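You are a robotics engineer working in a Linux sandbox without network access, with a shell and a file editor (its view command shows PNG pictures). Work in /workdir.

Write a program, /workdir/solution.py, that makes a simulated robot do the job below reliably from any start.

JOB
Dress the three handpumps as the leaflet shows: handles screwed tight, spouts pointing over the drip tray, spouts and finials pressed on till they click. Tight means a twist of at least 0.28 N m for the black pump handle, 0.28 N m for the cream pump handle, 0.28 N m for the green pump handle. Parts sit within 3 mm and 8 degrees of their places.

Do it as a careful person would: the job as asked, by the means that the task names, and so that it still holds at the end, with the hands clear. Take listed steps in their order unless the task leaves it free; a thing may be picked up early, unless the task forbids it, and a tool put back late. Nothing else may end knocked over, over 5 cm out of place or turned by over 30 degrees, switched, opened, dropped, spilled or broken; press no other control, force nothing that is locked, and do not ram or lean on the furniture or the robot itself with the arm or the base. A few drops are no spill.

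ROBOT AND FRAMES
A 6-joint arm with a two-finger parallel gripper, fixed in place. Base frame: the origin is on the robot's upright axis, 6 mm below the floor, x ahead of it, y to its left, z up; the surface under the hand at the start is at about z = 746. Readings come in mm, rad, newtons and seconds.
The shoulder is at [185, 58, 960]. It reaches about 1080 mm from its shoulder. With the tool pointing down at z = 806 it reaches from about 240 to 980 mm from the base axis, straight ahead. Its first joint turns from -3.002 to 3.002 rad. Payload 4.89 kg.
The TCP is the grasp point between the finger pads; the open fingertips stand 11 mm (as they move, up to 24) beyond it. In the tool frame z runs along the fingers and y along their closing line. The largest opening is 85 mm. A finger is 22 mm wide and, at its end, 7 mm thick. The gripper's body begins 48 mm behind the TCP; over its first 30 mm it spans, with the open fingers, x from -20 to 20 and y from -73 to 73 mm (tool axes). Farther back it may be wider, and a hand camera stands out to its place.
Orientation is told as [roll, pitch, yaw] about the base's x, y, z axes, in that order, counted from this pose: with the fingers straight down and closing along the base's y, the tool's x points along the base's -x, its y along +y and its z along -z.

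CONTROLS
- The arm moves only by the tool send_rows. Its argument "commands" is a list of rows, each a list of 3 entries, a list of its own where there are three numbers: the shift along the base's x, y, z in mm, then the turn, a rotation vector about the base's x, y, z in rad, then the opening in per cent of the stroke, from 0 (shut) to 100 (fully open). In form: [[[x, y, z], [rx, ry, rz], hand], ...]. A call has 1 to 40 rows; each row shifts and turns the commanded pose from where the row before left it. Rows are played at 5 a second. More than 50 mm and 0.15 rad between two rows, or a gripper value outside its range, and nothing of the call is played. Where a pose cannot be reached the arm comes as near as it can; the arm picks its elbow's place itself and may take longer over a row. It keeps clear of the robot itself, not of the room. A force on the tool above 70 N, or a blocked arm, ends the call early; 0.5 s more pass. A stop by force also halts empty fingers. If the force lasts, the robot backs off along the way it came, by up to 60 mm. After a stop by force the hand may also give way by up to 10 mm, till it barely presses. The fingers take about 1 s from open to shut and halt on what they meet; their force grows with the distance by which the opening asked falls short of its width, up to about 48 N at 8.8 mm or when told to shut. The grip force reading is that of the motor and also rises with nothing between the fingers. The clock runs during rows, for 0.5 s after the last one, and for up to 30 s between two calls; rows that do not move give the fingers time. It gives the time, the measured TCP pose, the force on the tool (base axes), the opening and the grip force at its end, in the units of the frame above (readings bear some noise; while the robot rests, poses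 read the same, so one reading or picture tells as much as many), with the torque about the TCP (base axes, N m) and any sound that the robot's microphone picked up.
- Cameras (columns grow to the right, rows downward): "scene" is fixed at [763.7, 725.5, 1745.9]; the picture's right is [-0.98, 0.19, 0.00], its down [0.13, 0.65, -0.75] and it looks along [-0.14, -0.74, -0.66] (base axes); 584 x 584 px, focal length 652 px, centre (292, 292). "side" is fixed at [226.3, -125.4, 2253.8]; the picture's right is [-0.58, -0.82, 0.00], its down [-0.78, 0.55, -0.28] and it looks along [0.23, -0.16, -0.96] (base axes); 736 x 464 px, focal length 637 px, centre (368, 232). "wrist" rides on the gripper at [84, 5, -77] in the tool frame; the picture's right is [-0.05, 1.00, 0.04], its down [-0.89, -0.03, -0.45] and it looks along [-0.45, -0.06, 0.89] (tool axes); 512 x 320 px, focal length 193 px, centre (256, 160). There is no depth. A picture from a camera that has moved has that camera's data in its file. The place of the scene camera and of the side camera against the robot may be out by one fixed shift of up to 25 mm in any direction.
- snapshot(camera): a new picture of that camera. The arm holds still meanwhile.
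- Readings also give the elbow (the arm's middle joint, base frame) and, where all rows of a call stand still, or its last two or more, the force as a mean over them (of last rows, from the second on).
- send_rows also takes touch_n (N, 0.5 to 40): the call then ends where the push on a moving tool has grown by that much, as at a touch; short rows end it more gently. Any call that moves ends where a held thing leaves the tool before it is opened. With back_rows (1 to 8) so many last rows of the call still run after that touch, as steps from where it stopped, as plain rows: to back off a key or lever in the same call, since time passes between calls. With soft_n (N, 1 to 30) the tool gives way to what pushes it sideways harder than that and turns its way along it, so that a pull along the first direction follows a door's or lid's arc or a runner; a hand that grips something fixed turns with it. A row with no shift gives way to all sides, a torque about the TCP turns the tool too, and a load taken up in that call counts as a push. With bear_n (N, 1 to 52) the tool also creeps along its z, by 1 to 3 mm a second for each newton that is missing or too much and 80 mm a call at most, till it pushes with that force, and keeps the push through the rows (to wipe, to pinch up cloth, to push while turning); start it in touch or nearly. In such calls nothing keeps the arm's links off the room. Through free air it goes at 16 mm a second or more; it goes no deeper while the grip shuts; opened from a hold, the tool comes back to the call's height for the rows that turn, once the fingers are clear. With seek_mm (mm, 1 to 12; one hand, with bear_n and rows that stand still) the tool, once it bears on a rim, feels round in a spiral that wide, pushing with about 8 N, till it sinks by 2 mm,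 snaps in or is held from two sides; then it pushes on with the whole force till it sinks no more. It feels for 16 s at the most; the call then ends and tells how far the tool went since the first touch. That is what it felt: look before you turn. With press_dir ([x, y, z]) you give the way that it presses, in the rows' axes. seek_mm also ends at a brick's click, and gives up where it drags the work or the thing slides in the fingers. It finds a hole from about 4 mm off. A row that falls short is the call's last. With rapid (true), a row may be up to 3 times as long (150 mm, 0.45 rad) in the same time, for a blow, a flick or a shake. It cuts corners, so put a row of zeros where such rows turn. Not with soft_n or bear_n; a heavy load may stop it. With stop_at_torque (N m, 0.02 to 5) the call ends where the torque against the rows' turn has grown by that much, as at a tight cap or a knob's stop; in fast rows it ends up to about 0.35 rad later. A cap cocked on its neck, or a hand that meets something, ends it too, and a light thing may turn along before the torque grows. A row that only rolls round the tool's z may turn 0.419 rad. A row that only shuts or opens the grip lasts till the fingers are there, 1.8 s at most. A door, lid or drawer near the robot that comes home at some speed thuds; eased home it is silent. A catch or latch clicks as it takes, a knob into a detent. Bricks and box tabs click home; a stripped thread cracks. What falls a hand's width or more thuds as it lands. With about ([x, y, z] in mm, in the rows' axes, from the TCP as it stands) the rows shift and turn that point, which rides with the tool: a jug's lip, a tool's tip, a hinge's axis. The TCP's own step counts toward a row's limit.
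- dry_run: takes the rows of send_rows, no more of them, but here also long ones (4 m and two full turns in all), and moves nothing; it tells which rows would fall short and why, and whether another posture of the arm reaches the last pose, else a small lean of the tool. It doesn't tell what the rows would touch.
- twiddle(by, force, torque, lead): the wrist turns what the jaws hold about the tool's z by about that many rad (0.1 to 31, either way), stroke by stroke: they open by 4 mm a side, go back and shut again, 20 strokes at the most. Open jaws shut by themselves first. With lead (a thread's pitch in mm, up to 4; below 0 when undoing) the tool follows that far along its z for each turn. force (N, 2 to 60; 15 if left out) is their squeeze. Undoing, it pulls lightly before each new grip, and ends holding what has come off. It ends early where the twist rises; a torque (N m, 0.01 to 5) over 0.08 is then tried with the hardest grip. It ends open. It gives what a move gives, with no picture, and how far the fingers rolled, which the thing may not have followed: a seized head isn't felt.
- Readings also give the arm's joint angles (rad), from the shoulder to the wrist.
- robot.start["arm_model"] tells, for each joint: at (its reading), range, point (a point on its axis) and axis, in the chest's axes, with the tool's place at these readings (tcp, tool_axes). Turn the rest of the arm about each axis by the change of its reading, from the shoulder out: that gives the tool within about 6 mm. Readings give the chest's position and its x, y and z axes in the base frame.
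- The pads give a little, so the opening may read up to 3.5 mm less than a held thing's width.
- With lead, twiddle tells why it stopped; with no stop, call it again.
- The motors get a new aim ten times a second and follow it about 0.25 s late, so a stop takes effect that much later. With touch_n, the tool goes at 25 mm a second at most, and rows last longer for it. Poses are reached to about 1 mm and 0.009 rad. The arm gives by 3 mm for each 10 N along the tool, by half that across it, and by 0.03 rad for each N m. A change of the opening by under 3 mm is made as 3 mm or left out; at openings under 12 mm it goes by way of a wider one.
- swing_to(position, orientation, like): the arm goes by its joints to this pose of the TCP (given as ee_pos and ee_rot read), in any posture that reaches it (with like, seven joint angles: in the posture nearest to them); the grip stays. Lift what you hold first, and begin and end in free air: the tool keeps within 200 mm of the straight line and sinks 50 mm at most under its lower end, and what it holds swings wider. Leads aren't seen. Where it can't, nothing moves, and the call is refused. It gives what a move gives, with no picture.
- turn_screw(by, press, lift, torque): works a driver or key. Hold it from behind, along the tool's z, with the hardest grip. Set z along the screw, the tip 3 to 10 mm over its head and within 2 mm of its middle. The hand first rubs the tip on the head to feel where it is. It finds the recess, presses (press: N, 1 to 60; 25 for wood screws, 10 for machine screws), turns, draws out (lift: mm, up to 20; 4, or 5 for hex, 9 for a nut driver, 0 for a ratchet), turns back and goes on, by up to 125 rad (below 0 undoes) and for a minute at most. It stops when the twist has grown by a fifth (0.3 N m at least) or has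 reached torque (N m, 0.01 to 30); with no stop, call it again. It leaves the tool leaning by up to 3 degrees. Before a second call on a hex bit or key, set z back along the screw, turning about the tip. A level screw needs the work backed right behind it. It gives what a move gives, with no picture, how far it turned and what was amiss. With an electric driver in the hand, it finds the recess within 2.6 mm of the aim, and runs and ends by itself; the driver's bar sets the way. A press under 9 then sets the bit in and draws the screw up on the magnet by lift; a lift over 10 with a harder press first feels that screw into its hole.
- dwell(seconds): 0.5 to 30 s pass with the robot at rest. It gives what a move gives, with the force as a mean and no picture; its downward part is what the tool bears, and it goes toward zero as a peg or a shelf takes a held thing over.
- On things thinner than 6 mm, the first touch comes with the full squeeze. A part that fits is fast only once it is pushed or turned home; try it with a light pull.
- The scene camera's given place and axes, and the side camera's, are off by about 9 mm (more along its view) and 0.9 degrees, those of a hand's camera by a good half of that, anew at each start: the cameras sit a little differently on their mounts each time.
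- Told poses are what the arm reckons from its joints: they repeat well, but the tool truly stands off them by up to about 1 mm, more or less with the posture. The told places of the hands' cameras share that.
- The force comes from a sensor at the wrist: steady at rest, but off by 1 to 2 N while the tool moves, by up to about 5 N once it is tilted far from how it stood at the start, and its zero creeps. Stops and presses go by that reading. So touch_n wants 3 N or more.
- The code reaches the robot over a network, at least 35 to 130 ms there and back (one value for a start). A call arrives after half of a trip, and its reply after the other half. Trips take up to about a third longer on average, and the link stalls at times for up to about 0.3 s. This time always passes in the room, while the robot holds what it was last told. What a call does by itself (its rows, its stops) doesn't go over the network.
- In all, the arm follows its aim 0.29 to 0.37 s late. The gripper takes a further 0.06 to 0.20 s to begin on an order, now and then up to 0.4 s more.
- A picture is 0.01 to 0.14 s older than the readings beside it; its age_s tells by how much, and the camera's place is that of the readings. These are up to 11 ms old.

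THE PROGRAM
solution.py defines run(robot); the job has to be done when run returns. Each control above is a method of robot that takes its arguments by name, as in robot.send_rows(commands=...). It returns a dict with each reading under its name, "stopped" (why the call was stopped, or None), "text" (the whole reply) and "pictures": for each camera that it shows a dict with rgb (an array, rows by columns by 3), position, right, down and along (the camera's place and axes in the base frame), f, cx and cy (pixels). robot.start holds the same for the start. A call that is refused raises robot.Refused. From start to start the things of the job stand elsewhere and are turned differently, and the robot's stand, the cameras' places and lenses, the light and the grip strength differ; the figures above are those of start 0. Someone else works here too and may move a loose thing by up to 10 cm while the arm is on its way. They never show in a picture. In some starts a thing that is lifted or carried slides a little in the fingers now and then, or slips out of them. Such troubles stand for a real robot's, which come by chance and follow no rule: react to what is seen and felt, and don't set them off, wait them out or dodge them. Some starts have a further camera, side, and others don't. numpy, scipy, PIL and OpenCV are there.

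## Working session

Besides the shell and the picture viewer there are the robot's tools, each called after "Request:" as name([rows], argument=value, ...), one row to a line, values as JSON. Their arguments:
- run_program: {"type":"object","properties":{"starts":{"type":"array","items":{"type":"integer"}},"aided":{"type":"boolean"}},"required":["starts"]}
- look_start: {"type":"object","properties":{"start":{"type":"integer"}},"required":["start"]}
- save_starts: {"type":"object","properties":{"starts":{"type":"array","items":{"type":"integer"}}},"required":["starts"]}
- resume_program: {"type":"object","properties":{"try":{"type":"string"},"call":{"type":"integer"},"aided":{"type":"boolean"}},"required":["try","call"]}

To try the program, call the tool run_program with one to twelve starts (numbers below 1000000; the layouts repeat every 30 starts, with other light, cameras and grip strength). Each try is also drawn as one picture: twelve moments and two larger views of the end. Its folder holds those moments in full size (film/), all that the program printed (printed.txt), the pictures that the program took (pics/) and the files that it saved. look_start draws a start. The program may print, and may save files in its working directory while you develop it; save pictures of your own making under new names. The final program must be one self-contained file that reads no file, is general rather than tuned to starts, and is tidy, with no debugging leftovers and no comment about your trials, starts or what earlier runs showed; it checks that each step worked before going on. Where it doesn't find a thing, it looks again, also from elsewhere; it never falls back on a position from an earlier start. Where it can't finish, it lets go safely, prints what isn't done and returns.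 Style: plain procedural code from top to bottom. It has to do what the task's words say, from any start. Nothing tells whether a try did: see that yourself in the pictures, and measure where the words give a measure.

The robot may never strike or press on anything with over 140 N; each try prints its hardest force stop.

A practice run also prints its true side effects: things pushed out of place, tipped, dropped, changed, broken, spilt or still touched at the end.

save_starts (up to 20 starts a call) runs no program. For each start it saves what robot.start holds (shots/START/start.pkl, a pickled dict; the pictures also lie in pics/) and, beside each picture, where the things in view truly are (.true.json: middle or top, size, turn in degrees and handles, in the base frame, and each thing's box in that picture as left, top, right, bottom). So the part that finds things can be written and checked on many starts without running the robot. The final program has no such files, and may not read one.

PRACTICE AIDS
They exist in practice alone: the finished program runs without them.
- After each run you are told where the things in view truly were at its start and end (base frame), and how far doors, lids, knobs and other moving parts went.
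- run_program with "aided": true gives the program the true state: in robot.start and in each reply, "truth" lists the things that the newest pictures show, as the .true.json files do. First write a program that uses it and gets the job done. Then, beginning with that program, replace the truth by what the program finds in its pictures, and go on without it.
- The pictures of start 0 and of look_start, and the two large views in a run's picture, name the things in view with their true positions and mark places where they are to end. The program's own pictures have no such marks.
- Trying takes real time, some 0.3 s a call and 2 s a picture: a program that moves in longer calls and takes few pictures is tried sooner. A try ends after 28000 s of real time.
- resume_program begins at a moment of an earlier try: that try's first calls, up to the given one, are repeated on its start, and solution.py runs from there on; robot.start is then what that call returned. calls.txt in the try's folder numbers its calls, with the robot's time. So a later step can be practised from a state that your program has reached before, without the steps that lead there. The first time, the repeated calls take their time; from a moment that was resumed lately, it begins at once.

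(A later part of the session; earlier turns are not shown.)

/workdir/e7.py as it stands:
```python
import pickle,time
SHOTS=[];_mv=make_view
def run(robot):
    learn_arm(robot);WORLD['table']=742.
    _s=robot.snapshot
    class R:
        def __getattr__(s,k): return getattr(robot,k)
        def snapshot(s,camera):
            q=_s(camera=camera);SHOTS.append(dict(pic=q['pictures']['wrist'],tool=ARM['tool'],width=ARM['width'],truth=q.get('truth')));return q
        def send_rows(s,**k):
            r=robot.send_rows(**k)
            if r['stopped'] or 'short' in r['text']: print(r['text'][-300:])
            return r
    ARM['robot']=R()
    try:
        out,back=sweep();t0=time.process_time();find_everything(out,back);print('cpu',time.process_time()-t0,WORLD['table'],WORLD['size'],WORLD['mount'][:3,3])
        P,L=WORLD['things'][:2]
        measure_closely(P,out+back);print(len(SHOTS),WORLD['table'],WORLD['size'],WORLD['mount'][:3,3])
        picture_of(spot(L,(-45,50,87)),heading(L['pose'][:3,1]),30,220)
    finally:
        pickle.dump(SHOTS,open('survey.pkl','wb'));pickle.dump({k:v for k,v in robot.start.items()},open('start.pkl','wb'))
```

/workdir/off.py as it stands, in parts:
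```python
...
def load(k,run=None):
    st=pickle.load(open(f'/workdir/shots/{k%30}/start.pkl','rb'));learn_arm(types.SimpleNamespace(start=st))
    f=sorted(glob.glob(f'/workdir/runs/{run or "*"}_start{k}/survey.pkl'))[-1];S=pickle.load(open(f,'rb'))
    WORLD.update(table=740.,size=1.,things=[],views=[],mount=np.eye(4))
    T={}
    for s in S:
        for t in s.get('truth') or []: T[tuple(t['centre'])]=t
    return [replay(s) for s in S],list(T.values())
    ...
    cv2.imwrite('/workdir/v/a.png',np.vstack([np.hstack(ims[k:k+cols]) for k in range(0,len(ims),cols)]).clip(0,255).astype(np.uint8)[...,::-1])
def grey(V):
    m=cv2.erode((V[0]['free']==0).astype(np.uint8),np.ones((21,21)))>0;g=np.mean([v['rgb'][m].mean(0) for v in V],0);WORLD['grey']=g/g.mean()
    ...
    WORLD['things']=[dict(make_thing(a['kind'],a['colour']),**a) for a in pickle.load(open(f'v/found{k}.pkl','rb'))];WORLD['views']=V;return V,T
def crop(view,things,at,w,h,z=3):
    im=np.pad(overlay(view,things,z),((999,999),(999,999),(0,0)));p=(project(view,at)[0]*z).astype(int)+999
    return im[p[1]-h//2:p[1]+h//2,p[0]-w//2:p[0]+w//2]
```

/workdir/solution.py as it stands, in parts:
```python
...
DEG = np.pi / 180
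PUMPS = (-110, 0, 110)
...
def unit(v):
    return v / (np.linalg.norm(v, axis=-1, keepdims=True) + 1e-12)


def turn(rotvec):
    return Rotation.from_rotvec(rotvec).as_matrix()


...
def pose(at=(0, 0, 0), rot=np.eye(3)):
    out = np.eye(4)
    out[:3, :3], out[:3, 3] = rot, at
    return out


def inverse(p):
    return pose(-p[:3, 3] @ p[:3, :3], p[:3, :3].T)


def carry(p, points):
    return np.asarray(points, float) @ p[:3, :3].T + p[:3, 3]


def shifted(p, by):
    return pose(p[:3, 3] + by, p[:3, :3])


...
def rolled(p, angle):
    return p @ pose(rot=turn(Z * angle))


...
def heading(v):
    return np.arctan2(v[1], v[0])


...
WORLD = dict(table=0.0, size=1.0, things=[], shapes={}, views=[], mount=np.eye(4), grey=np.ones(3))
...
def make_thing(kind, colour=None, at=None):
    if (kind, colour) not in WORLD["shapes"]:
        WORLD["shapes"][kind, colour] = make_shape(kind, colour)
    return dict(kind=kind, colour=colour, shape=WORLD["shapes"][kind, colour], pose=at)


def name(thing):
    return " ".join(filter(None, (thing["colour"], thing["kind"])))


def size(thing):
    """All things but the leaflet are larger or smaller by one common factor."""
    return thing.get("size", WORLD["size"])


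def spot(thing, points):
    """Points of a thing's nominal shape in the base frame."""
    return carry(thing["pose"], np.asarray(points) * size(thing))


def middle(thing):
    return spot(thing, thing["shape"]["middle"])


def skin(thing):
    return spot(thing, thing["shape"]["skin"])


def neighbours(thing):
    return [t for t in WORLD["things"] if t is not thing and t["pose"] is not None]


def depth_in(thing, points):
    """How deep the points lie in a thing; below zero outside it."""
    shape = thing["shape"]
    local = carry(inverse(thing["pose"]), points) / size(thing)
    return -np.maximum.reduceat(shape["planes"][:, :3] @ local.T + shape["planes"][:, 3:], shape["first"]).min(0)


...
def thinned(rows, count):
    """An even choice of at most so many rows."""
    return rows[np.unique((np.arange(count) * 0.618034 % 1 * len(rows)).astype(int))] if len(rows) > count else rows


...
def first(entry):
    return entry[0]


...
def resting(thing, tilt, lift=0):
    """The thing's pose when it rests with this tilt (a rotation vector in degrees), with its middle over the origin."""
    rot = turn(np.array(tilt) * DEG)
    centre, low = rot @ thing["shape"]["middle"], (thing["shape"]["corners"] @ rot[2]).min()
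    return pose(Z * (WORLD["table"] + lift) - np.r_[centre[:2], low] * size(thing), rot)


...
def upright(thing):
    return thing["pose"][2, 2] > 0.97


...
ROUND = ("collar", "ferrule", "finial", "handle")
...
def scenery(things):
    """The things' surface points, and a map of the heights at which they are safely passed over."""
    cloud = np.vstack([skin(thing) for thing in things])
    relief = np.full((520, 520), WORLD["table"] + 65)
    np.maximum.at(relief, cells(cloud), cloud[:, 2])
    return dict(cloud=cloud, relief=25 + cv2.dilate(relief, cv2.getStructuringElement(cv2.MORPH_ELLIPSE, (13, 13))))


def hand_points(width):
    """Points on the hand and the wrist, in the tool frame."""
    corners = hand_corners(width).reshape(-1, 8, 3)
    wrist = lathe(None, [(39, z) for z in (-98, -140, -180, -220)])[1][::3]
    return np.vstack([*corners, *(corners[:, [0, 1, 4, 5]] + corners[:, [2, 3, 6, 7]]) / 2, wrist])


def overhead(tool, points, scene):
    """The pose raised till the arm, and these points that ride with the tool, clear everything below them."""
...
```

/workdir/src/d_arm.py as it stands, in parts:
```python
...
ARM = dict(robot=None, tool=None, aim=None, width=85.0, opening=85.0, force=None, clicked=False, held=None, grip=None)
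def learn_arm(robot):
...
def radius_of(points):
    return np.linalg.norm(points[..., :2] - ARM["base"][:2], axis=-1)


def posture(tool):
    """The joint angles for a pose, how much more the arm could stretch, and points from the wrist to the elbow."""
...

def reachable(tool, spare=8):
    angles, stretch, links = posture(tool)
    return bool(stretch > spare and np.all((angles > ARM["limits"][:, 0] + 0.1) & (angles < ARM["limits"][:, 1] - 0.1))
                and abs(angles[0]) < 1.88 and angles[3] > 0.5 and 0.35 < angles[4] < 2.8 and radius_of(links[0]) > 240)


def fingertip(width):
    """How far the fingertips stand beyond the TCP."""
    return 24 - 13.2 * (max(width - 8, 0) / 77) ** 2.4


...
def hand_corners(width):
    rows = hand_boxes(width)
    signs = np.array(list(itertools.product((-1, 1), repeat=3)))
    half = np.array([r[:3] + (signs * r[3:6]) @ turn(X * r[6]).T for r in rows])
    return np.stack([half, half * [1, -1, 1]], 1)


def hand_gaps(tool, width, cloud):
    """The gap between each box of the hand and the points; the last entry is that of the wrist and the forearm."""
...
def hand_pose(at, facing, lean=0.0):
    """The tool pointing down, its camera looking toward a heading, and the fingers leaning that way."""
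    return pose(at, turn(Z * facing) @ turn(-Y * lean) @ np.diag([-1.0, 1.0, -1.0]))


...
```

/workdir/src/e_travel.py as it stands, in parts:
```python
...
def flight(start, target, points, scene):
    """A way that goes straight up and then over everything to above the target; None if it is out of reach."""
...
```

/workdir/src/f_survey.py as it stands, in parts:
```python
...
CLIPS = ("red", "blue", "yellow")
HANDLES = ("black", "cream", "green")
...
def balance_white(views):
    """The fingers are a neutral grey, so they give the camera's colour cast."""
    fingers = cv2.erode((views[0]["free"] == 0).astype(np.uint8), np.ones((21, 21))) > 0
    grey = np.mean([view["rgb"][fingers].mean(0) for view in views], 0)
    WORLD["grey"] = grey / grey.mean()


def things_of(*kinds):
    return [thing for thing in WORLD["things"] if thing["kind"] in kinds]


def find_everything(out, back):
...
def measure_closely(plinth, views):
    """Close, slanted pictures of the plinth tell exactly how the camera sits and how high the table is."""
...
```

```bash
cd /workdir; python3 - <<'E'
s=open('src/d_arm.py').read()
a=s.index('def reachable');b=s.index('def fingertip')
s=s[:a]+'''def reachable(tool, spare=1.0):
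    """Whether the arm gets to a pose, with this share of the usual margins to its limits and to its own body."""
    angles, stretch, links = posture(tool)
    margins = np.r_[angles - ARM["limits"][:, 0], ARM["limits"][:, 1] - angles, 1.97 - abs(angles[0]), angles[3] - 0.4,
                    1.32 - abs(angles[4] - np.pi / 2), stretch / 100, (radius_of(links[0]) - 220) / 200]
    return margins.min() > 0.02 + 0.08 * spare


'''+s[b:]
open('src/d_arm.py','w').write(s)
E
cat > src/g_plan.py <<'E'


# ---------------------------------------------------------------- choosing grips and moves

# Where a part can be held: the point between the pads, the closing line (None: any line across the part's axis),
# the width there, how far the fingertips pass the point, and a cost.
HOLDS = dict(
    tray=[((x, y, 14), Y, 2, 5, abs(x) / 10) for x in (0, -40, 40, -80, 80) for y in (-28, 28)],
    grid=[((x, 0, 23), X, 12, 5, 0) for x in (-55, 55)] + [((x, 0, 8), Y, 48, 4, 3 + abs(x) / 10) for x in (0, -90, 90)],
    spout=[((0, 0, 38), None, 10, 0, 0), ((0, 0, 90), None, 10, 14, 10), ((0, 0, 135), X, 10, 16, 10)],
    collar=[((0, 0, 5), None, 54, 2.5, 0)],
    clip=[((x, -35.5, 52), Y, 3.6, 10, abs(x) / 8) for x in (0, -16, 16)] + [((0, 0, 9), X, 25.4, 5, 6), ((0, -35.5, 50), X, 66, 12, 8)],
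    ferrule=[((0, 0, 14), None, 25.6, 6, 0), ((0, 0, 21), None, 25.6, 4, 4)],
    finial=[((0, 0, 8), None, 24.6, 4.5, 0)],
    handle=[((0, 0, z), None, width, 10, cost) for z, width, cost in ((110, 37, 0), (90, 34, 2), (126, 38, 2), (65, 29, 5), (35, 25, 10))])
LEDGES = dict(tray=2, grid=15, spout=36)
LEANS = (0, 12, -12, 24, -24, 33, -33, 45, -45, 58, -58, 70, -70)
SPINS = np.arange(24) * np.pi / 12


def loose_parts():
    return [thing for thing in things_of(*HOLDS) if thing["pose"] is not None and not thing.get("mounted")]


def lowest(tool, width):
    return carry(tool, hand_corners(width))[..., 2].min()


def lean_cost(tool):
    return 2 * (np.arccos(min(-tool[2, 2], 1)) / (30 * DEG)) ** 2


def grips(thing, holds):
    """All ways to take a part as it lies, the best ones first."""
    rot, found = thing["pose"][:3, :3], []
    level = rot[:, 0] if abs(rot[2, 2]) > 0.9 else unit(np.cross(Z, rot[:, 2]))
    for hold in holds:
        point, line, width, depth, cost = hold
        at, width, ledge = spot(thing, point), width * size(thing), LEDGES.get(thing["kind"], 0)
        floor = spot(thing, Z * ledge * (point[2] > ledge))[2] if upright(thing) else WORLD["table"]
        lines = [turn(rot[:, 2] * spin) @ level for spin in SPINS] if line is None else [rot @ line, -rot @ line]
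        for y, lean in itertools.product([y for y in lines if abs(y[2]) < 0.55], LEANS):
            z = turn(y * lean * DEG) @ unit(y * y[2] - Z)
            x = np.cross(y, z)
            short = max(floor + 2 + 11 * abs(x[2]) + (width / 2 + 7) * abs(y[2]) - at[2] - depth * z[2], 0)
            aside = np.sign(x[2]) * min(short / (abs(x[2]) + 1e-6), 8) * (abs(x[2]) > 0.1)
            lift = short - aside * x[2]
            tool = pose(at + z * (depth - fingertip(width)) + x * aside + Z * lift, np.stack([x, y, z], 1))
            grip = inverse(tool) @ thing["pose"]
            if lift < 6 and z[2] < -0.3:
                total = cost + lift / 2 + lean_cost(tool) + 10 * abs(y[2]) + 8 * (grip[0, 3] < -45)
                found.append(dict(thing=thing, hold=hold, tool=tool, grip=grip, width=width, cost=total))
    return sorted(found, key=lambda plan: plan["cost"])


def squeeze(tool, opening, grip, thing, scene):
    """The cost of lowering the open hand straight down round a part: the tighter the more; infinite if it cannot be done."""
    if tool[2, 2] > -0.3 or not reachable(tool) or lowest(tool, opening) < WORLD["table"] + 1.5:
        return np.inf
    own, cloud = carry(tool @ grip, thing["shape"]["skin"] * size(thing)), scene["cloud"]
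    near = (np.abs(cloud - carry(tool, -90 * Z))[:, :2].max(1) < 150) | (cloud[:, 2] > carry(tool, -150 * Z)[2] - 40)
    cloud, gaps = np.vstack([own, cloud[near]]), np.inf
    for rise in (2, 14, 30, 50, 75, 105, 140, 180, 225):
        gaps = np.minimum(gaps, hand_gaps(shifted(tool, Z * rise), opening, cloud[cloud[:, 2] > tool[2, 3] + rise - 90]))
        if gaps[:2].min() < 1.5 or gaps[2:].min() < 2.5:
            return np.inf
    top = overhead(tool, np.vstack([hand_points(opening), carry(inverse(tool), thinned(own, 300))]), scene)
    if not reachable(top, 0.5):
        return np.inf
    return 12 * (np.maximum(1 - gaps / 8, 0) ** 2).sum() + max(40 - posture(top)[1], 0) / 10


def best_opening(tool, plan, plays, scene):
    """The cost of the tool's pose and the opening that goes with it; less play between the pads and the part costs more."""
    best = (np.inf, 85)
    for play in plays:
        opening = min(plan["width"] + 2 * play, 85)
        best = min(best, (squeeze(tool, opening, plan["grip"], plan["thing"], scene), opening))
        if best[0] < 3:
            break
    return best


def best_goal(plan, goals, scene, known):
    """The plan completed by the best of the goal poses. Known holds the tool poses that were judged before."""
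    best = dict(plan, cost=np.inf)
    for goal in goals:
        tool = goal @ inverse(plan["grip"])
        key = (round(plan["width"]), *np.round(tool[:3] * [30, 30, 30, 0.7]).ravel())
        if key not in known:
            known[key] = best_opening(tool, plan, (8, 4), scene)
        cost = plan["cost"] + known[key][0] + lean_cost(tool)
        if cost < best["cost"]:
            best = dict(plan, goal=goal, release=known[key][1], cost=cost)
    return best


def best_plan(thing, goals, others, holds=None):
    """The cheapest way to take a part from among the others and, if goals are given, to bring it to one of them."""
    best, scene, known = dict(cost=np.inf), scenery(others), {}
    for plan in grips(thing, holds or HOLDS[thing["kind"]]):
        if plan["cost"] >= best["cost"] - 0.5:
            break
        cost, plan["opening"] = best_opening(plan["tool"], plan, (9, 4.5), scene)
        plan["cost"] += cost
        if goals and plan["cost"] < best["cost"]:
            plan = best_goal(plan, goals, scene, known)
        if plan["cost"] < best["cost"]:
            best = plan
    return best


def covered(thing):
    """Whether another loose part lies on this one."""
    lifted = np.vstack([thinned(skin(thing), 400) + Z * rise for rise in (10, 25)])
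    return any(depth_in(other, lifted).max() > 3 for other in loose_parts()
               if other is not thing and np.linalg.norm(middle(other) - middle(thing)) < 250)


def seat_poses(seat):
    """The poses that come to the same thing at a seat."""
    spins = SPINS if seat["kind"] in ROUND else (0, np.pi) if seat["kind"] in ("tray", "grid") else (0,)
    return [rolled(seat["pose"], spin) for spin in spins]


def free_places(thing, others):
    """Lists of poses at which a part could stand on the table, well clear of the others; the best place first."""
    grid = np.mgrid[-200:1000:20, -1000:1000:20].reshape(2, -1).T
    grid = grid[(np.abs(radius_of(grid) - 630) < 170) & (on_table(grid) > 20)]
    tree = cKDTree(np.vstack([skin(other)[:, :2] for other in others]))
    merit = np.minimum(tree.query(grid)[0], 55 + thing["shape"]["radius"] / 2) - 0.04 * np.linalg.norm(grid - middle(thing)[:2], axis=1)
    for _ in range(6):
        at, poses = grid[merit.argmax()], []
        merit[np.linalg.norm(grid - at, axis=1) < 70] = -999
        for spin in SPINS:
            for rest in set_down_rests(thing):
                goal = pose([*at, 0], turn(Z * spin)) @ rest
                points = thinned(skin(dict(thing, pose=goal)), 200)[:, :2]
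                if tree.query(points)[0].min() > 20 and on_table(points).min() > 0:
                    poses.append(goal)
        if poses:
            yield poses


def set_down_rests(thing):
    """How a part may be put on the table: handles and spouts lie, all else stands."""
    if thing["kind"] == "handle":
        return [rolled(resting(thing, (87, 0, 0)), np.pi / 2 - heading(thing["pose"][2, :2]))]
    return [resting(thing, tilt) for tilt in ([(0, 90, 0), (0, -90, 0)] if thing["kind"] == "spout" else [(0, 0, 0)])]


def on_table(points):
    """How far the points lie within the part of the table on which things were found."""
    return -(points @ WORLD["border"][:, :2].T + WORLD["border"][:, 2]).max(1)


def plan_aside(thing, seats):
    """A plan that puts a part on a free place, from which it can be taken even when the pumps are dressed."""
    if not covered(thing) and best_plan(thing, None, neighbours(thing))["cost"] < np.inf:
        for goals in free_places(thing, neighbours(thing) + seats):
            plan = best_plan(thing, goals, neighbours(thing))
            if plan["cost"] < np.inf and best_plan(dict(thing, pose=plan["goal"]), None, neighbours(thing) + seats)["cost"] < 12:
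                return plan
    return None


def gap_between(a, b):
    return cKDTree(skin(a)[:, :2]).query(thinned(skin(b), 500)[:, :2])[0].min()


def plan_clearing(thing, seats):
    """A plan that sets the part aside or, where it is hemmed in, the nearest loose part."""
    for other in sorted(loose_parts(), key=lambda other: gap_between(thing, other) - (other is thing)):
        plan = plan_aside(other, seats) if gap_between(thing, other) < 40 and other["kind"] != "spout" or other is thing else None
        if plan:
            return plan
    return None


def in_the_way(thing, seat, seats):
    """Whether a part for a later step lies on the plinth, or could no longer be taken once this seat is filled."""
    gap = gap_between(things_of("plinth")[0], thing)
    if thing["kind"] == seat["kind"] or gap > 300:
        return False
    if gap < 3 and thing["kind"] == "handle" or gap_between(seat, thing) < 3:
        return True
    fixed = [other for other in neighbours(thing) if other["kind"] not in HOLDS or other.get("mounted")]
    later = best_plan(thing, None, fixed + [seat])["cost"]
    return later > 10 and later > best_plan(thing, None, fixed)["cost"] + 6


def next_move(seat, seats):
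    """The next move toward filling a seat: the part to its seat, or some part out of the way."""
    for thing in loose_parts():
        plan = plan_clearing(thing, seats) if seat["kind"] in ("tray", "spout", "handle") and in_the_way(thing, seat, seats) else None
        if plan:
            return plan
    parts = [thing for thing in loose_parts() if thing["shape"] is seat["shape"]]
    plans = [best_plan(thing, seat_poses(seat), neighbours(thing)) for thing in parts if not covered(thing)]
    best = min(plans, key=lambda plan: plan["cost"], default=dict(cost=np.inf))
    if best["cost"] < np.inf:
        return dict(best, seat=seat)
    return next(filter(None, (plan_clearing(thing, seats) for thing in parts)), None)
E
cat >> src/f_survey.py <<'E'
    feet = [middle(thing) for thing in neighbours(None)]
    WORLD["border"] = ConvexHull(np.array(feet)[:, :2]).equations


def list_seats(plinth, clips, handles):
    """The parts as they are to sit on the plinth, in the leaflet's order."""
    places = [("tray", None, (0, 120.8, 4)), ("grid", None, (0, 120.8, 6))]
    plain = (None,) * 3
    for kind, colours, y, z in (("spout", plain, 55, 30.5), ("collar", plain, 0, 28), ("clip", clips, 0, 73),
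                                ("ferrule", plain, 0, 89.5), ("handle", handles, 0, 118.5), ("finial", plain, 0, 273.4)):
        places += [(kind, colour, (x, y, z)) for colour, x in zip(colours, PUMPS)]
    return [dict(make_thing(kind, colour, pose(spot(plinth, at), plinth["pose"][:3, :3])), place=at) for kind, colour, at in places]
E
python3 - <<'E'
s=open('/workdir/off.py').read()
s=s.replace("""    st=pickle.load(open(f'/workdir/shots/{k%30}/start.pkl','rb'));learn_arm(types.SimpleNamespace(start=st))
    f=sorted(glob.glob(f'/workdir/runs/{run or "*"}_start{k}/survey.pkl'))[-1];S=pickle.load(open(f,'rb'))
""","""    f=sorted(glob.glob(f'/workdir/runs/{run or "*"}_start{k}/survey.pkl'))[-1];S=pickle.load(open(f,'rb'))[:18]
    g=f.replace('survey','start');st=pickle.load(open(g if glob.glob(g) else f'/workdir/shots/{k}/start.pkl','rb'));ARM['held']=None;learn_arm(types.SimpleNamespace(start=st))
""").replace("table=740.","table=742.")
a=s.index('def grey');b=s.index('def crop')
s=s[:a]+'''def store(k):
    pickle.dump(({a:b for a,b in WORLD.items() if a not in('things','shapes','views')},[{a:b for a,b in t.items() if a!='shape'} for t in WORLD['things']]),open(f'/workdir/v/world{k}.pkl','wb'))
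def restore(k):
    V,T=load(k);w,th=pickle.load(open(f'/workdir/v/world{k}.pkl','rb'));WORLD.update(w)
    WORLD['things']=[dict(make_thing(a['kind'],a['colour']),**a) for a in th];return V,T
'''+s[b:]
open('/workdir/off.py','w').write(s)
E
cat > t2.py <<'E'
from off import *
for k in map(int,sys.argv[1:]):
    V,T=load(k);t0=time.time();find_everything(V[:7],V[7:12]);P,L=WORLD['things'][:2]
    close=[[v] for v in V[12:17]]+[[]]*5
    import off;off.picture_of=lambda *a:close.pop(0)
    measure_closely(P,V[:12]);err=[]
    for t in T:
        c=[np.linalg.norm(middle(q)[:2]-t['centre'][:2]) for q in WORLD['things'] if q['pose'] is not None and q['kind']==t['name'].split()[-1] and (q['colour'] or '') in t['name']]
        if min(c,default=999)>3: err.append((t['name'],round(min(c,default=999))))
    dz=np.mean([t['centre'][2]-dict(collar=8,ferrule=14,tray=11)[t['name'].split()[-1]]*WORLD['size'] for t in T if t['name'].split()[-1] in('collar','ferrule','tray')])-WORLD['table']
    print(k,len(V),'%.0fs dz %.1f'%(time.time()-t0,dz),[(name(t),round(float(t.get('score',0)),2)) for t in WORLD['things'] if t['pose'] is None or t.get('score',1)<.45],err,flush=True);store(k)
E
export OMP_NUM_THREADS=1 OPENBLAS_NUM_THREADS=1
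python3 t2.py 0 1 2 3 4 5 6 7 > v/l1 2>&1 & python3 t2.py 8 9 10 11 12 13 14 15 > v/l2 2>&1; wait; cat v/l1 v/l2
cat src/[a-w]_*.py e7.py > solution.py
```

```text
0 12 30s dz -2.3 [] []
1 12 31s dz -2.8 [('spout rack', 0.43), ('peg board', 0.42)] []
2 12 31s dz 4.3 [] []
3 12 29s dz -1.7 [('spout rack', 0.42), ('peg board', 0.42)] [('blue pump clip', 51), ('swan neck spout', 5)]
4 12 30s dz 7.2 [('peg board', 0.45), ('finial', 0.43)] []
5 12 30s dz 1.5 [] []
6 12 31s dz 5.1 [] []
7 12 28s dz -0.3 [] []
8 12 30s dz -0.5 [] []
9 12 29s dz -1.7 [] []
10 12 31s dz -5.8 [] []
11 12 31s dz 0.6 [] []
12 18 30s dz -0.8 [] []
13 12 28s dz 7.7 [] []
14 18 29s dz 0.7 [] []
15 12 29s dz -2.2 [('spout rack', 0.44)] []
```

```bash
cd /workdir; cat > t4.py <<'E'
from off import *
def lean(t): return '%d%s'%(round(np.arccos(min(1,-t[2,2]))/DEG),'-' if t[2,0]>.05 else '')
def fly(a,b,w,held):
    pts=[hand_points(w)]+([carry(inverse(a),thinned(skin(held),300))] if held else [])
    f=flight(a,b,np.vstack(pts),scenery(neighbours(held)));return '' if f else ' NOFLIGHT'
def simulate(k,verbose=False):
    V,T=restore(k);P=WORLD['things'][0];seats=list_seats(P,CLIPS,HANDLES);t0=time.time();out=[];cur=hand_pose([500,-300,1100],0)
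    for seat in seats:
        for n in range(6):
            p=next_move(seat,seats)
            if not p: out.append('FAIL '+name(seat));break
            t=p['thing'];f=fly(cur,p['tool'],p['opening'],None);cur=p['goal']@inverse(p['grip']);f+=fly(p['tool'],cur,p['width'],t)
            if verbose or f or 'seat' not in p or p['cost']>BASE.get(t['kind'],0)+7: out.append('%s%s c%.0f %s/%s z%d o%d%s'%('' if 'seat' in p else 'ASIDE(%s) '%seat['kind'],name(t),p['cost'],lean(p['tool']),lean(cur),p['hold'][0][2],p['opening']-p['width'],f))
            t['pose']=p['goal']
            if 'seat' in p: t['mounted']=True;break
        else: out.append('LOOP')
    print(k,'%.0fs'%(time.time()-t0),' | '.join(out),flush=True)
BASE=dict(handle=9,spout=6,collar=4)
if __name__=='__main__':
    for k in sys.argv[1:]: simulate(int(k.strip('v')),'v' in k)
E
export OMP_NUM_THREADS=1 OPENBLAS_NUM_THREADS=1; timeout 500 python3 t4.py v0
```

```text
0 45s tray c2 0/0 z14 o18 | grid c3 0/0 z23 o18 | spout c7 24/26 z38 o18 | spout c7 24/26 z38 o18 | spout c8 24/25 z38 o18 | collar c5 33/33 z5 o18 | collar c5 33-/33- z5 o18 | collar c6 33-/33- z5 o18 | red clip c0 0/0 z52 o18 | blue clip c0 0/0 z52 o18 | yellow clip c0 0/0 z52 o18 | ferrule c0 0/0 z14 o18 | ferrule c0 0/0 z14 o18 | ferrule c6 0/0 z14 o9 | black handle c13 24-/64 z90 o18 | cream handle c8 45-/42 z110 o18 | green handle c10 45-/50 z110 o18 | finial c0 0/0 z8 o17 | finial c1 12-/12- z8 o17 | finial c3 24-/24- z8 o17
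```

Request:
run_program(starts=[16,17,18,19,20,21,22,24], aided=true)

```text
start 16: the program ran to its end; ended at 85 s after 37 calls; force stops 0; side effects: none; picture: runs/017_start16/film.png
truly, at the start (base frame, mm): drip tray middle [383.0, -348.0, 758.0], turned -141.0 degrees; drip grid middle [339.0, -626.0, 762.0], turned -58.0 degrees; pillar collar middle [496.0, -167.0, 755.0], turned 103.0 degrees; red pump clip middle [113.0, -809.0, 783.0], turned 10.0 degrees; handle ferrule middle [760.0, 39.0, 761.0], turned -169.0 degrees; pillar collar middle [772.0, -369.0, 755.0], turned 130.0 degrees; blue pump clip middle [217.0, -376.0, 783.0], turned 131.0 degrees; handle ferrule middle [678.0, -31.0, 761.0], turned 130.0 degrees; pillar collar middle [1002.0, -131.0, 755.0], turned 101.0 degrees; yellow pump clip middle [56.0, -721.0, 783.0], turned -9.0 degrees; handle ferrule middle [574.0, -244.0, 761.0], turned -175.0 degrees; black pump handle middle [743.0, -324.0, 764.0], turned 136.0 degrees; brass finial middle [675.0, -244.0, 762.0], turned 44.0 degrees; swan neck spout middle [232.0, -605.0, 843.0], turned -148.0 degrees; cream pump handle middle [730.0, -34.0, 764.0], turned -5.0 degrees; brass finial middle [621.0, -526.0, 762.0], turned -67.0 degrees
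truly, at the end (base frame, mm): drip tray middle [383.0, -348.0, 758.0], turned -141.0 degrees; drip grid middle [339.0, -626.0, 762.0], turned -58.0 degrees; pillar collar middle [496.0, -167.0, 755.0], turned 103.0 degrees; red pump clip middle [113.0, -809.0, 783.0], turned 10.0 degrees; handle ferrule middle [760.0, 39.0, 761.0], turned -169.0 degrees; pillar collar middle [772.0, -369.0, 755.0], turned 130.0 degrees; blue pump clip middle [217.0, -376.0, 783.0], turned 131.0 degrees; handle ferrule middle [678.0, -31.0, 761.0], turned 130.0 degrees; pillar collar middle [1002.0, -131.0, 755.0], turned 101.0 degrees; yellow pump clip middle [56.0, -721.0, 783.0], turned -9.0 degrees; handle ferrule middle [574.0, -244.0, 761.0], turned -175.0 degrees; black pump handle middle [743.0, -324.0, 764.0], turned 136.0 degrees; brass finial middle [675.0, -244.0, 762.0], turned 44.0 degrees; swan neck spout middle [232.0, -605.0, 843.0], turned -148.0 degrees; cream pump handle middle [730.0, -34.0, 764.0], turned -5.0 degrees; brass finial middle [621.0, -526.0, 762.0], turned -67.0 degrees
cpu 33.21166173 746.3889365564047 0.9673143634351595 [0.37011946 0.16528579 0.04592981]
17 747.3297384026026 0.9673836109990888 [-0.5453137   0.9229012  -1.02195294]

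start 17: the program ran to its end; ended at 83 s after 37 calls; force stops 0; side effects: none; picture: runs/017_start17/film.png
truly, at the start (base frame, mm): drip tray middle [265.0, -418.0, 749.0], turned -139.0 degrees; drip grid middle [246.0, -667.0, 753.0], turned -38.0 degrees; pillar collar middle [692.0, -476.0, 746.0], turned -45.0 degrees; red pump clip middle [52.0, -583.0, 775.0], turned -165.0 degrees; handle ferrule middle [903.0, -266.0, 752.0], turned 100.0 degrees; pillar collar middle [770.0, -87.0, 746.0], turned -30.0 degrees; blue pump clip middle [155.0, -972.0, 775.0], turned -103.0 degrees; handle ferrule middle [566.0, -360.0, 752.0], turned 16.0 degrees; pillar collar middle [751.0, -387.0, 746.0], turned 27.0 degrees; yellow pump clip middle [172.0, -726.0, 775.0], turned -132.0 degrees; handle ferrule middle [838.0, -396.0, 752.0], turned -27.0 degrees; black pump handle middle [666.0, -133.0, 768.0], turned -9.0 degrees; brass finial middle [537.0, -69.0, 753.0], turned 157.0 degrees; swan neck spout middle [66.0, -765.0, 837.0], turned -138.0 degrees; cream pump handle middle [608.0, -426.0, 762.0], turned 138.0 degrees; brass finial middle [442.0, -229.0, 753.0], turned -123.0 degrees
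truly, at the end (base frame, mm): drip tray middle [265.0, -418.0, 749.0], turned -139.0 degrees; drip grid middle [246.0, -667.0, 753.0], turned -38.0 degrees; pillar collar middle [692.0, -476.0, 746.0], turned -45.0 degrees; red pump clip middle [52.0, -583.0, 775.0], turned -165.0 degrees; handle ferrule middle [903.0, -266.0, 752.0], turned 100.0 degrees; pillar collar middle [770.0, -87.0, 746.0], turned -30.0 degrees; blue pump clip middle [155.0, -972.0, 775.0], turned -103.0 degrees; handle ferrule middle [566.0, -360.0, 752.0], turned 16.0 degrees; pillar collar middle [751.0, -387.0, 746.0], turned 27.0 degrees; yellow pump clip middle [172.0, -726.0, 775.0], turned -132.0 degrees; handle ferrule middle [838.0, -396.0, 752.0], turned -27.0 degrees; black pump handle middle [666.0, -133.0, 768.0], turned -9.0 degrees; brass finial middle [537.0, -69.0, 753.0], turned 157.0 degrees; swan neck spout middle [66.0, -765.0, 837.0], turned -138.0 degrees; cream pump handle middle [608.0, -426.0, 762.0], turned 138.0 degrees; brass finial middle [442.0, -229.0, 753.0], turned -123.0 degrees
cpu 31.54802774 738.1906973719841 0.9978414386666228 [-0.72252144 -1.49211309 -0.30552039]
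17 737.6955827112656 0.9977660300493154 [-1.33858222 -2.14271539  0.11277565]

start 18: the program ran to its end; ended at 83 s after 37 calls; force stops 0; side effects: none; picture: runs/017_start18/film.png
truly, at the start (base frame, mm): drip tray middle [432.0, -368.0, 746.0], turned 38.0 degrees; drip grid middle [372.0, -296.0, 749.0], turned -133.0 degrees; pillar collar middle [622.0, -122.0, 743.0], turned -59.0 degrees; red pump clip middle [318.0, -521.0, 770.0], turned -115.0 degrees; handle ferrule middle [688.0, -131.0, 748.0], turned -85.0 degrees; pillar collar middle [788.0, -435.0, 743.0], turned -6.0 degrees; blue pump clip middle [427.0, -670.0, 770.0], turned -60.0 degrees; handle ferrule middle [770.0, -193.0, 748.0], turned -16.0 degrees; pillar collar middle [782.0, -348.0, 743.0], turned -11.0 degrees; yellow pump clip middle [359.0, -845.0, 770.0], turned -100.0 degrees; handle ferrule middle [664.0, -30.0, 748.0], turned 171.0 degrees; black pump handle middle [699.0, -200.0, 751.0], turned -145.0 degrees; brass finial middle [975.0, -103.0, 749.0], turned 6.0 degrees; swan neck spout middle [133.0, -584.0, 828.0], turned -116.0 degrees; cream pump handle middle [588.0, -84.0, 751.0], turned 151.0 degrees; brass finial middle [896.0, -255.0, 749.0], turned 121.0 degrees
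truly, at the end (base frame, mm): drip tray middle [432.0, -368.0, 746.0], turned 38.0 degrees; drip grid middle [372.0, -296.0, 749.0], turned -133.0 degrees; pillar collar middle [622.0, -122.0, 743.0], turned -59.0 degrees; red pump clip middle [318.0, -521.0, 770.0], turned -115.0 degrees; handle ferrule middle [688.0, -131.0, 748.0], turned -85.0 degrees; pillar collar middle [788.0, -435.0, 743.0], turned -6.0 degrees; blue pump clip middle [427.0, -670.0, 770.0], turned -60.0 degrees; handle ferrule middle [770.0, -193.0, 748.0], turned -16.0 degrees; pillar collar middle [782.0, -348.0, 743.0], turned -11.0 degrees; yellow pump clip middle [359.0, -845.0, 770.0], turned -100.0 degrees; handle ferrule middle [664.0, -30.0, 748.0], turned 171.0 degrees; black pump handle middle [699.0, -200.0, 751.0], turned -145.0 degrees; brass finial middle [975.0, -103.0, 749.0], turned 6.0 degrees; swan neck spout middle [133.0, -584.0, 828.0], turned -116.0 degrees; cream pump handle middle [588.0, -84.0, 751.0], turned 151.0 degrees; brass finial middle [896.0, -255.0, 749.0], turned 121.0 degrees
cpu 31.161941230999997 730.8056828401939 0.9311638118946155 [-2.56539152 -0.71497875  0.0412365 ]
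17 734.235940856574 0.9305924610476304 [-2.40093117 -0.91422084 -3.91751694]

start 19: the program ran to its end; ended at 86 s after 37 calls; force stops 0; side effects: none; picture: runs/017_start19/film.png
truly, at the start (base frame, mm): drip tray middle [461.0, -328.0, 757.0], turned -144.0 degrees; drip grid middle [350.0, -592.0, 761.0], turned -43.0 degrees; pillar collar middle [456.0, -156.0, 754.0], turned -58.0 degrees; red pump clip middle [466.0, -812.0, 784.0], turned 62.0 degrees; handle ferrule middle [917.0, -350.0, 760.0], turned -108.0 degrees; pillar collar middle [603.0, -163.0, 754.0], turned -177.0 degrees; blue pump clip middle [214.0, -624.0, 784.0], turned -65.0 degrees; handle ferrule middle [674.0, -305.0, 760.0], turned -81.0 degrees; pillar collar middle [698.0, -525.0, 754.0], turned -23.0 degrees; yellow pump clip middle [147.0, -565.0, 784.0], turned 147.0 degrees; handle ferrule middle [511.0, -107.0, 760.0], turned -70.0 degrees; black pump handle middle [727.0, -359.0, 769.0], turned -168.0 degrees; brass finial middle [931.0, -297.0, 761.0], turned -130.0 degrees; swan neck spout middle [110.0, -709.0, 850.0], turned -134.0 degrees; cream pump handle middle [769.0, -402.0, 763.0], turned 11.0 degrees; brass finial middle [732.0, -171.0, 761.0], turned -10.0 degrees
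truly, at the end (base frame, mm): drip tray middle [461.0, -328.0, 757.0], turned -144.0 degrees; drip grid middle [350.0, -592.0, 761.0], turned -43.0 degrees; pillar collar middle [456.0, -156.0, 754.0], turned -58.0 degrees; red pump clip middle [466.0, -812.0, 784.0], turned 62.0 degrees; handle ferrule middle [917.0, -350.0, 760.0], turned -108.0 degrees; pillar collar middle [603.0, -163.0, 754.0], turned -177.0 degrees; blue pump clip middle [214.0, -624.0, 784.0], turned -65.0 degrees; handle ferrule middle [674.0, -305.0, 760.0], turned -81.0 degrees; pillar collar middle [698.0, -525.0, 754.0], turned -23.0 degrees; yellow pump clip middle [147.0, -565.0, 784.0], turned 147.0 degrees; handle ferrule middle [511.0, -107.0, 760.0], turned -70.0 degrees; black pump handle middle [727.0, -359.0, 769.0], turned -168.0 degrees; brass finial middle [931.0, -297.0, 761.0], turned -130.0 degrees; swan neck spout middle [110.0, -709.0, 850.0], turned -134.0 degrees; cream pump handle middle [769.0, -402.0, 763.0], turned 11.0 degrees; brass finial middle [732.0, -171.0, 761.0], turned -10.0 degrees
cpu 32.861616412000004 749.4257558666866 1.0578360655885137 [0.68615635 1.67807295 0.35696303]
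17 745.5884829713402 1.0583202240687226 [2.13075931e+00 3.43086713e-03 3.55496191e+00]

start 20: the program ran to its end; ended at 83 s after 37 calls; force stops 0; side effects: none; picture: runs/017_start20/film.png
truly, at the start (base frame, mm): drip tray middle [525.0, -165.0, 742.0], turned -62.0 degrees; drip grid middle [655.0, -416.0, 746.0], turned -13.0 degrees; pillar collar middle [677.0, 173.0, 739.0], turned 38.0 degrees; red pump clip middle [531.0, -505.0, 769.0], turned -41.0 degrees; handle ferrule middle [542.0, 152.0, 745.0], turned 170.0 degrees; pillar collar middle [457.0, 40.0, 739.0], turned -108.0 degrees; blue pump clip middle [902.0, -479.0, 769.0], turned -38.0 degrees; handle ferrule middle [707.0, 26.0, 745.0], turned 121.0 degrees; pillar collar middle [888.0, 305.0, 739.0], turned -57.0 degrees; yellow pump clip middle [665.0, -712.0, 769.0], turned 9.0 degrees; handle ferrule middle [975.0, 147.0, 745.0], turned -63.0 degrees; black pump handle middle [860.0, 54.0, 748.0], turned 42.0 degrees; brass finial middle [578.0, 67.0, 746.0], turned 57.0 degrees; swan neck spout middle [530.0, -602.0, 833.0], turned -88.0 degrees; cream pump handle middle [470.0, 342.0, 748.0], turned -170.0 degrees; brass finial middle [868.0, 120.0, 746.0], turned -63.0 degrees
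truly, at the end (base frame, mm): drip tray middle [525.0, -165.0, 742.0], turned -62.0 degrees; drip grid middle [655.0, -416.0, 746.0], turned -13.0 degrees; pillar collar middle [677.0, 173.0, 739.0], turned 38.0 degrees; red pump clip middle [531.0, -505.0, 769.0], turned -41.0 degrees; handle ferrule middle [542.0, 152.0, 745.0], turned 170.0 degrees; pillar collar middle [457.0, 40.0, 739.0], turned -108.0 degrees; blue pump clip middle [902.0, -479.0, 769.0], turned -38.0 degrees; handle ferrule middle [707.0, 26.0, 745.0], turned 121.0 degrees; pillar collar middle [888.0, 305.0, 739.0], turned -57.0 degrees; yellow pump clip middle [665.0, -712.0, 769.0], turned 9.0 degrees; handle ferrule middle [975.0, 147.0, 745.0], turned -63.0 degrees; black pump handle middle [860.0, 54.0, 748.0], turned 42.0 degrees; brass finial middle [578.0, 67.0, 746.0], turned 57.0 degrees; swan neck spout middle [530.0, -602.0, 833.0], turned -88.0 degrees; cream pump handle middle [470.0, 342.0, 748.0], turned -170.0 degrees; brass finial middle [868.0, 120.0, 746.0], turned -63.0 degrees
cpu 29.750223615 725.6808840099064 1.0258121707503773 [ 0.56473604 -0.06285521 -0.01171358]
17 730.6149722307534 1.0248583490814105 [-0.69560353 -0.10796192 -4.44428319]

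start 21: the program ran to its end; ended at 87 s after 37 calls; force stops 0; side effects: none; picture: runs/017_start21/film.png
truly, at the start (base frame, mm): drip tray middle [375.0, -245.0, 746.0], turned 57.0 degrees; drip grid middle [417.0, -522.0, 750.0], turned -39.0 degrees; pillar collar middle [583.0, -159.0, 743.0], turned -148.0 degrees; red pump clip middle [419.0, -622.0, 773.0], turned 22.0 degrees; handle ferrule middle [818.0, -334.0, 749.0], turned 76.0 degrees; pillar collar middle [541.0, -64.0, 743.0], turned 32.0 degrees; blue pump clip middle [219.0, -401.0, 773.0], turned -33.0 degrees; handle ferrule middle [612.0, 86.0, 749.0], turned -10.0 degrees; pillar collar middle [814.0, -187.0, 743.0], turned 75.0 degrees; yellow pump clip middle [287.0, -768.0, 773.0], turned -92.0 degrees; handle ferrule middle [588.0, -7.0, 749.0], turned -80.0 degrees; black pump handle middle [945.0, -38.0, 761.0], turned -66.0 degrees; brass finial middle [635.0, -98.0, 750.0], turned -12.0 degrees; swan neck spout middle [198.0, -593.0, 839.0], turned -126.0 degrees; cream pump handle middle [874.0, 37.0, 759.0], turned 133.0 degrees; brass finial middle [802.0, 115.0, 750.0], turned -100.0 degrees
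truly, at the end (base frame, mm): drip tray middle [375.0, -245.0, 746.0], turned 57.0 degrees; drip grid middle [417.0, -522.0, 750.0], turned -39.0 degrees; pillar collar middle [583.0, -159.0, 743.0], turned -148.0 degrees; red pump clip middle [419.0, -622.0, 773.0], turned 22.0 degrees; handle ferrule middle [818.0, -334.0, 749.0], turned 76.0 degrees; pillar collar middle [541.0, -64.0, 743.0], turned 32.0 degrees; blue pump clip middle [219.0, -401.0, 773.0], turned -33.0 degrees; handle ferrule middle [612.0, 86.0, 749.0], turned -10.0 degrees; pillar collar middle [814.0, -187.0, 743.0], turned 75.0 degrees; yellow pump clip middle [287.0, -768.0, 773.0], turned -92.0 degrees; handle ferrule middle [588.0, -7.0, 749.0], turned -80.0 degrees; black pump handle middle [945.0, -38.0, 761.0], turned -66.0 degrees; brass finial middle [635.0, -98.0, 750.0], turned -12.0 degrees; swan neck spout middle [198.0, -593.0, 839.0], turned -126.0 degrees; cream pump handle middle [874.0, 37.0, 759.0], turned 133.0 degrees; brass finial middle [802.0, 115.0, 750.0], turned -100.0 degrees
cpu 32.322307701 726.8071072662394 1.060846755227279 [ 1.94140884 -3.19113928 -0.68697118]
17 734.4171825985447 1.0591577871910327 [ 2.83360007 -3.00524173 -7.80322709]

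start 22: the program ran to its end; ended at 89 s after 37 calls; force stops 0; side effects: none; picture: runs/017_start22/film.png
truly, at the start (base frame, mm): drip tray middle [331.0, -446.0, 744.0], turned -133.0 degrees; drip grid middle [464.0, -615.0, 748.0], turned -45.0 degrees; pillar collar middle [980.0, -36.0, 741.0], turned 29.0 degrees; red pump clip middle [414.0, -926.0, 771.0], turned -43.0 degrees; handle ferrule middle [874.0, -399.0, 747.0], turned -147.0 degrees; pillar collar middle [819.0, -266.0, 741.0], turned -133.0 degrees; blue pump clip middle [252.0, -809.0, 771.0], turned 31.0 degrees; handle ferrule middle [883.0, -348.0, 747.0], turned 179.0 degrees; pillar collar middle [653.0, -166.0, 741.0], turned 178.0 degrees; yellow pump clip middle [430.0, -696.0, 771.0], turned 167.0 degrees; handle ferrule middle [848.0, -500.0, 747.0], turned -57.0 degrees; black pump handle middle [728.0, -57.0, 750.0], turned -115.0 degrees; brass finial middle [958.0, -312.0, 748.0], turned 126.0 degrees; swan neck spout middle [232.0, -658.0, 837.0], turned -126.0 degrees; cream pump handle middle [969.0, -403.0, 750.0], turned -62.0 degrees; brass finial middle [793.0, -39.0, 748.0], turned 81.0 degrees
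truly, at the end (base frame, mm): drip tray middle [331.0, -446.0, 744.0], turned -133.0 degrees; drip grid middle [464.0, -615.0, 748.0], turned -45.0 degrees; pillar collar middle [980.0, -36.0, 741.0], turned 29.0 degrees; red pump clip middle [414.0, -926.0, 771.0], turned -43.0 degrees; handle ferrule middle [874.0, -399.0, 747.0], turned -147.0 degrees; pillar collar middle [819.0, -266.0, 741.0], turned -133.0 degrees; blue pump clip middle [252.0, -809.0, 771.0], turned 31.0 degrees; handle ferrule middle [883.0, -348.0, 747.0], turned 179.0 degrees; pillar collar middle [653.0, -166.0, 741.0], turned 178.0 degrees; yellow pump clip middle [430.0, -696.0, 771.0], turned 167.0 degrees; handle ferrule middle [848.0, -500.0, 747.0], turned -57.0 degrees; black pump handle middle [728.0, -57.0, 750.0], turned -115.0 degrees; brass finial middle [958.0, -312.0, 748.0], turned 126.0 degrees; swan neck spout middle [232.0, -658.0, 837.0], turned -126.0 degrees; cream pump handle middle [969.0, -403.0, 750.0], turned -62.0 degrees; brass finial middle [793.0, -39.0, 748.0], turned 81.0 degrees
cpu 32.101246006000004 743.5113490050968 1.059357228833006 [1.6313653  2.0413463  0.64823669]
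17 732.1408117085929 1.0605633107105117 [ 2.21991952 -0.24679705 10.60021338]

start 24: the program ran to its end; ended at 84 s after 37 calls; force stops 0; side effects: none; picture: runs/017_start24/film.png
truly, at the start (base frame, mm): drip tray middle [423.0, -172.0, 758.0], turned 78.0 degrees; drip grid middle [620.0, -370.0, 762.0], turned -17.0 degrees; pillar collar middle [379.0, 225.0, 755.0], turned -7.0 degrees; red pump clip middle [618.0, -448.0, 785.0], turned 13.0 degrees; handle ferrule middle [826.0, 171.0, 761.0], turned -43.0 degrees; pillar collar middle [424.0, 340.0, 755.0], turned 123.0 degrees; blue pump clip middle [593.0, -668.0, 785.0], turned -124.0 degrees; handle ferrule middle [441.0, 69.0, 761.0], turned 116.0 degrees; pillar collar middle [706.0, 192.0, 755.0], turned 3.0 degrees; yellow pump clip middle [797.0, -281.0, 785.0], turned 126.0 degrees; handle ferrule middle [577.0, 114.0, 761.0], turned -148.0 degrees; black pump handle middle [757.0, 304.0, 777.0], turned -155.0 degrees; brass finial middle [514.0, 88.0, 761.0], turned 8.0 degrees; swan neck spout middle [559.0, -540.0, 849.0], turned -76.0 degrees; cream pump handle middle [471.0, 379.0, 763.0], turned 82.0 degrees; brass finial middle [642.0, 124.0, 761.0], turned 101.0 degrees
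truly, at the end (base frame, mm): drip tray middle [423.0, -172.0, 758.0], turned 78.0 degrees; drip grid middle [620.0, -370.0, 762.0], turned -17.0 degrees; pillar collar middle [379.0, 225.0, 755.0], turned -7.0 degrees; red pump clip middle [618.0, -448.0, 785.0], turned 13.0 degrees; handle ferrule middle [826.0, 171.0, 761.0], turned -43.0 degrees; pillar collar middle [424.0, 340.0, 755.0], turned 123.0 degrees; blue pump clip middle [593.0, -668.0, 785.0], turned -124.0 degrees; handle ferrule middle [441.0, 69.0, 761.0], turned 116.0 degrees; pillar collar middle [706.0, 192.0, 755.0], turned 3.0 degrees; yellow pump clip middle [797.0, -281.0, 785.0], turned 126.0 degrees; handle ferrule middle [577.0, 114.0, 761.0], turned -148.0 degrees; black pump handle middle [757.0, 304.0, 777.0], turned -155.0 degrees; brass finial middle [514.0, 88.0, 761.0], turned 8.0 degrees; swan neck spout middle [559.0, -540.0, 849.0], turned -76.0 degrees; cream pump handle middle [471.0, 379.0, 763.0], turned 82.0 degrees; brass finial middle [642.0, 124.0, 761.0], turned 101.0 degrees
cpu 30.323012412999997 733.0739027383408 1.0326032034477917 [-4.66395805 -1.52876018 -0.41982613]
17 745.9652751093867 1.0302710476225192 [ -6.08162195  -1.19743793 -12.66860648]
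```

```bash
cd /workdir
python3 - <<'E'
s=open('src/f_survey.py').read()
a=s.index('    fingers = cv2.erode');b=s.index('    WORLD["grey"] = grey')
s=s[:a]+'''    masked = np.array([view["rgb"][views[0]["free"] == 0] for view in views])
    brightest = masked.sum(2).max(0)
    grey = masked[:, brightest < np.median(brightest)].mean((0, 1))
'''+s[b:]
open('src/f_survey.py','w').write(s)
E
export OMP_NUM_THREADS=1 OPENBLAS_NUM_THREADS=1
python3 - <<'E'
from off import *
for k in (0,3,5,12,15,21,24):
    V,T=load(k);balance_white(V[:12]);m=cv2.erode((V[0]['free']==0).astype(np.uint8),np.ones((21,21)))>0;g=np.mean([v['rgb'][m].mean(0) for v in V[:12]],0);print(k,WORLD['grey'],g/g.mean())
E
(python3 t2.py 16 17 18 19; python3 t4.py 1 2 3 4 5 6 7 8 16 17 18 19 ) > v/l1 2>&1 & (python3 t2.py 20 21 22 24; python3 t4.py 9 10 11 12 13 14 15 20 21 22 24) > v/l2 2>&1 &
sleep 1
```

```text
0 [1.11 0.98 0.91] [1.1  0.98 0.92]
3 [1.09 0.98 0.93] [1.1  0.98 0.92]
5 [1.09 1.02 0.89] [1.09 1.02 0.9 ]
12 [1.11 1.01 0.87] [1.11 1.02 0.87]
15 [1.14 1.04 0.82] [1.13 1.04 0.83]
21 [1.05 1.01 0.94] [1.05 1.01 0.94]
24 [1.04 1.01 0.95] [1.04 1.01 0.94]
```

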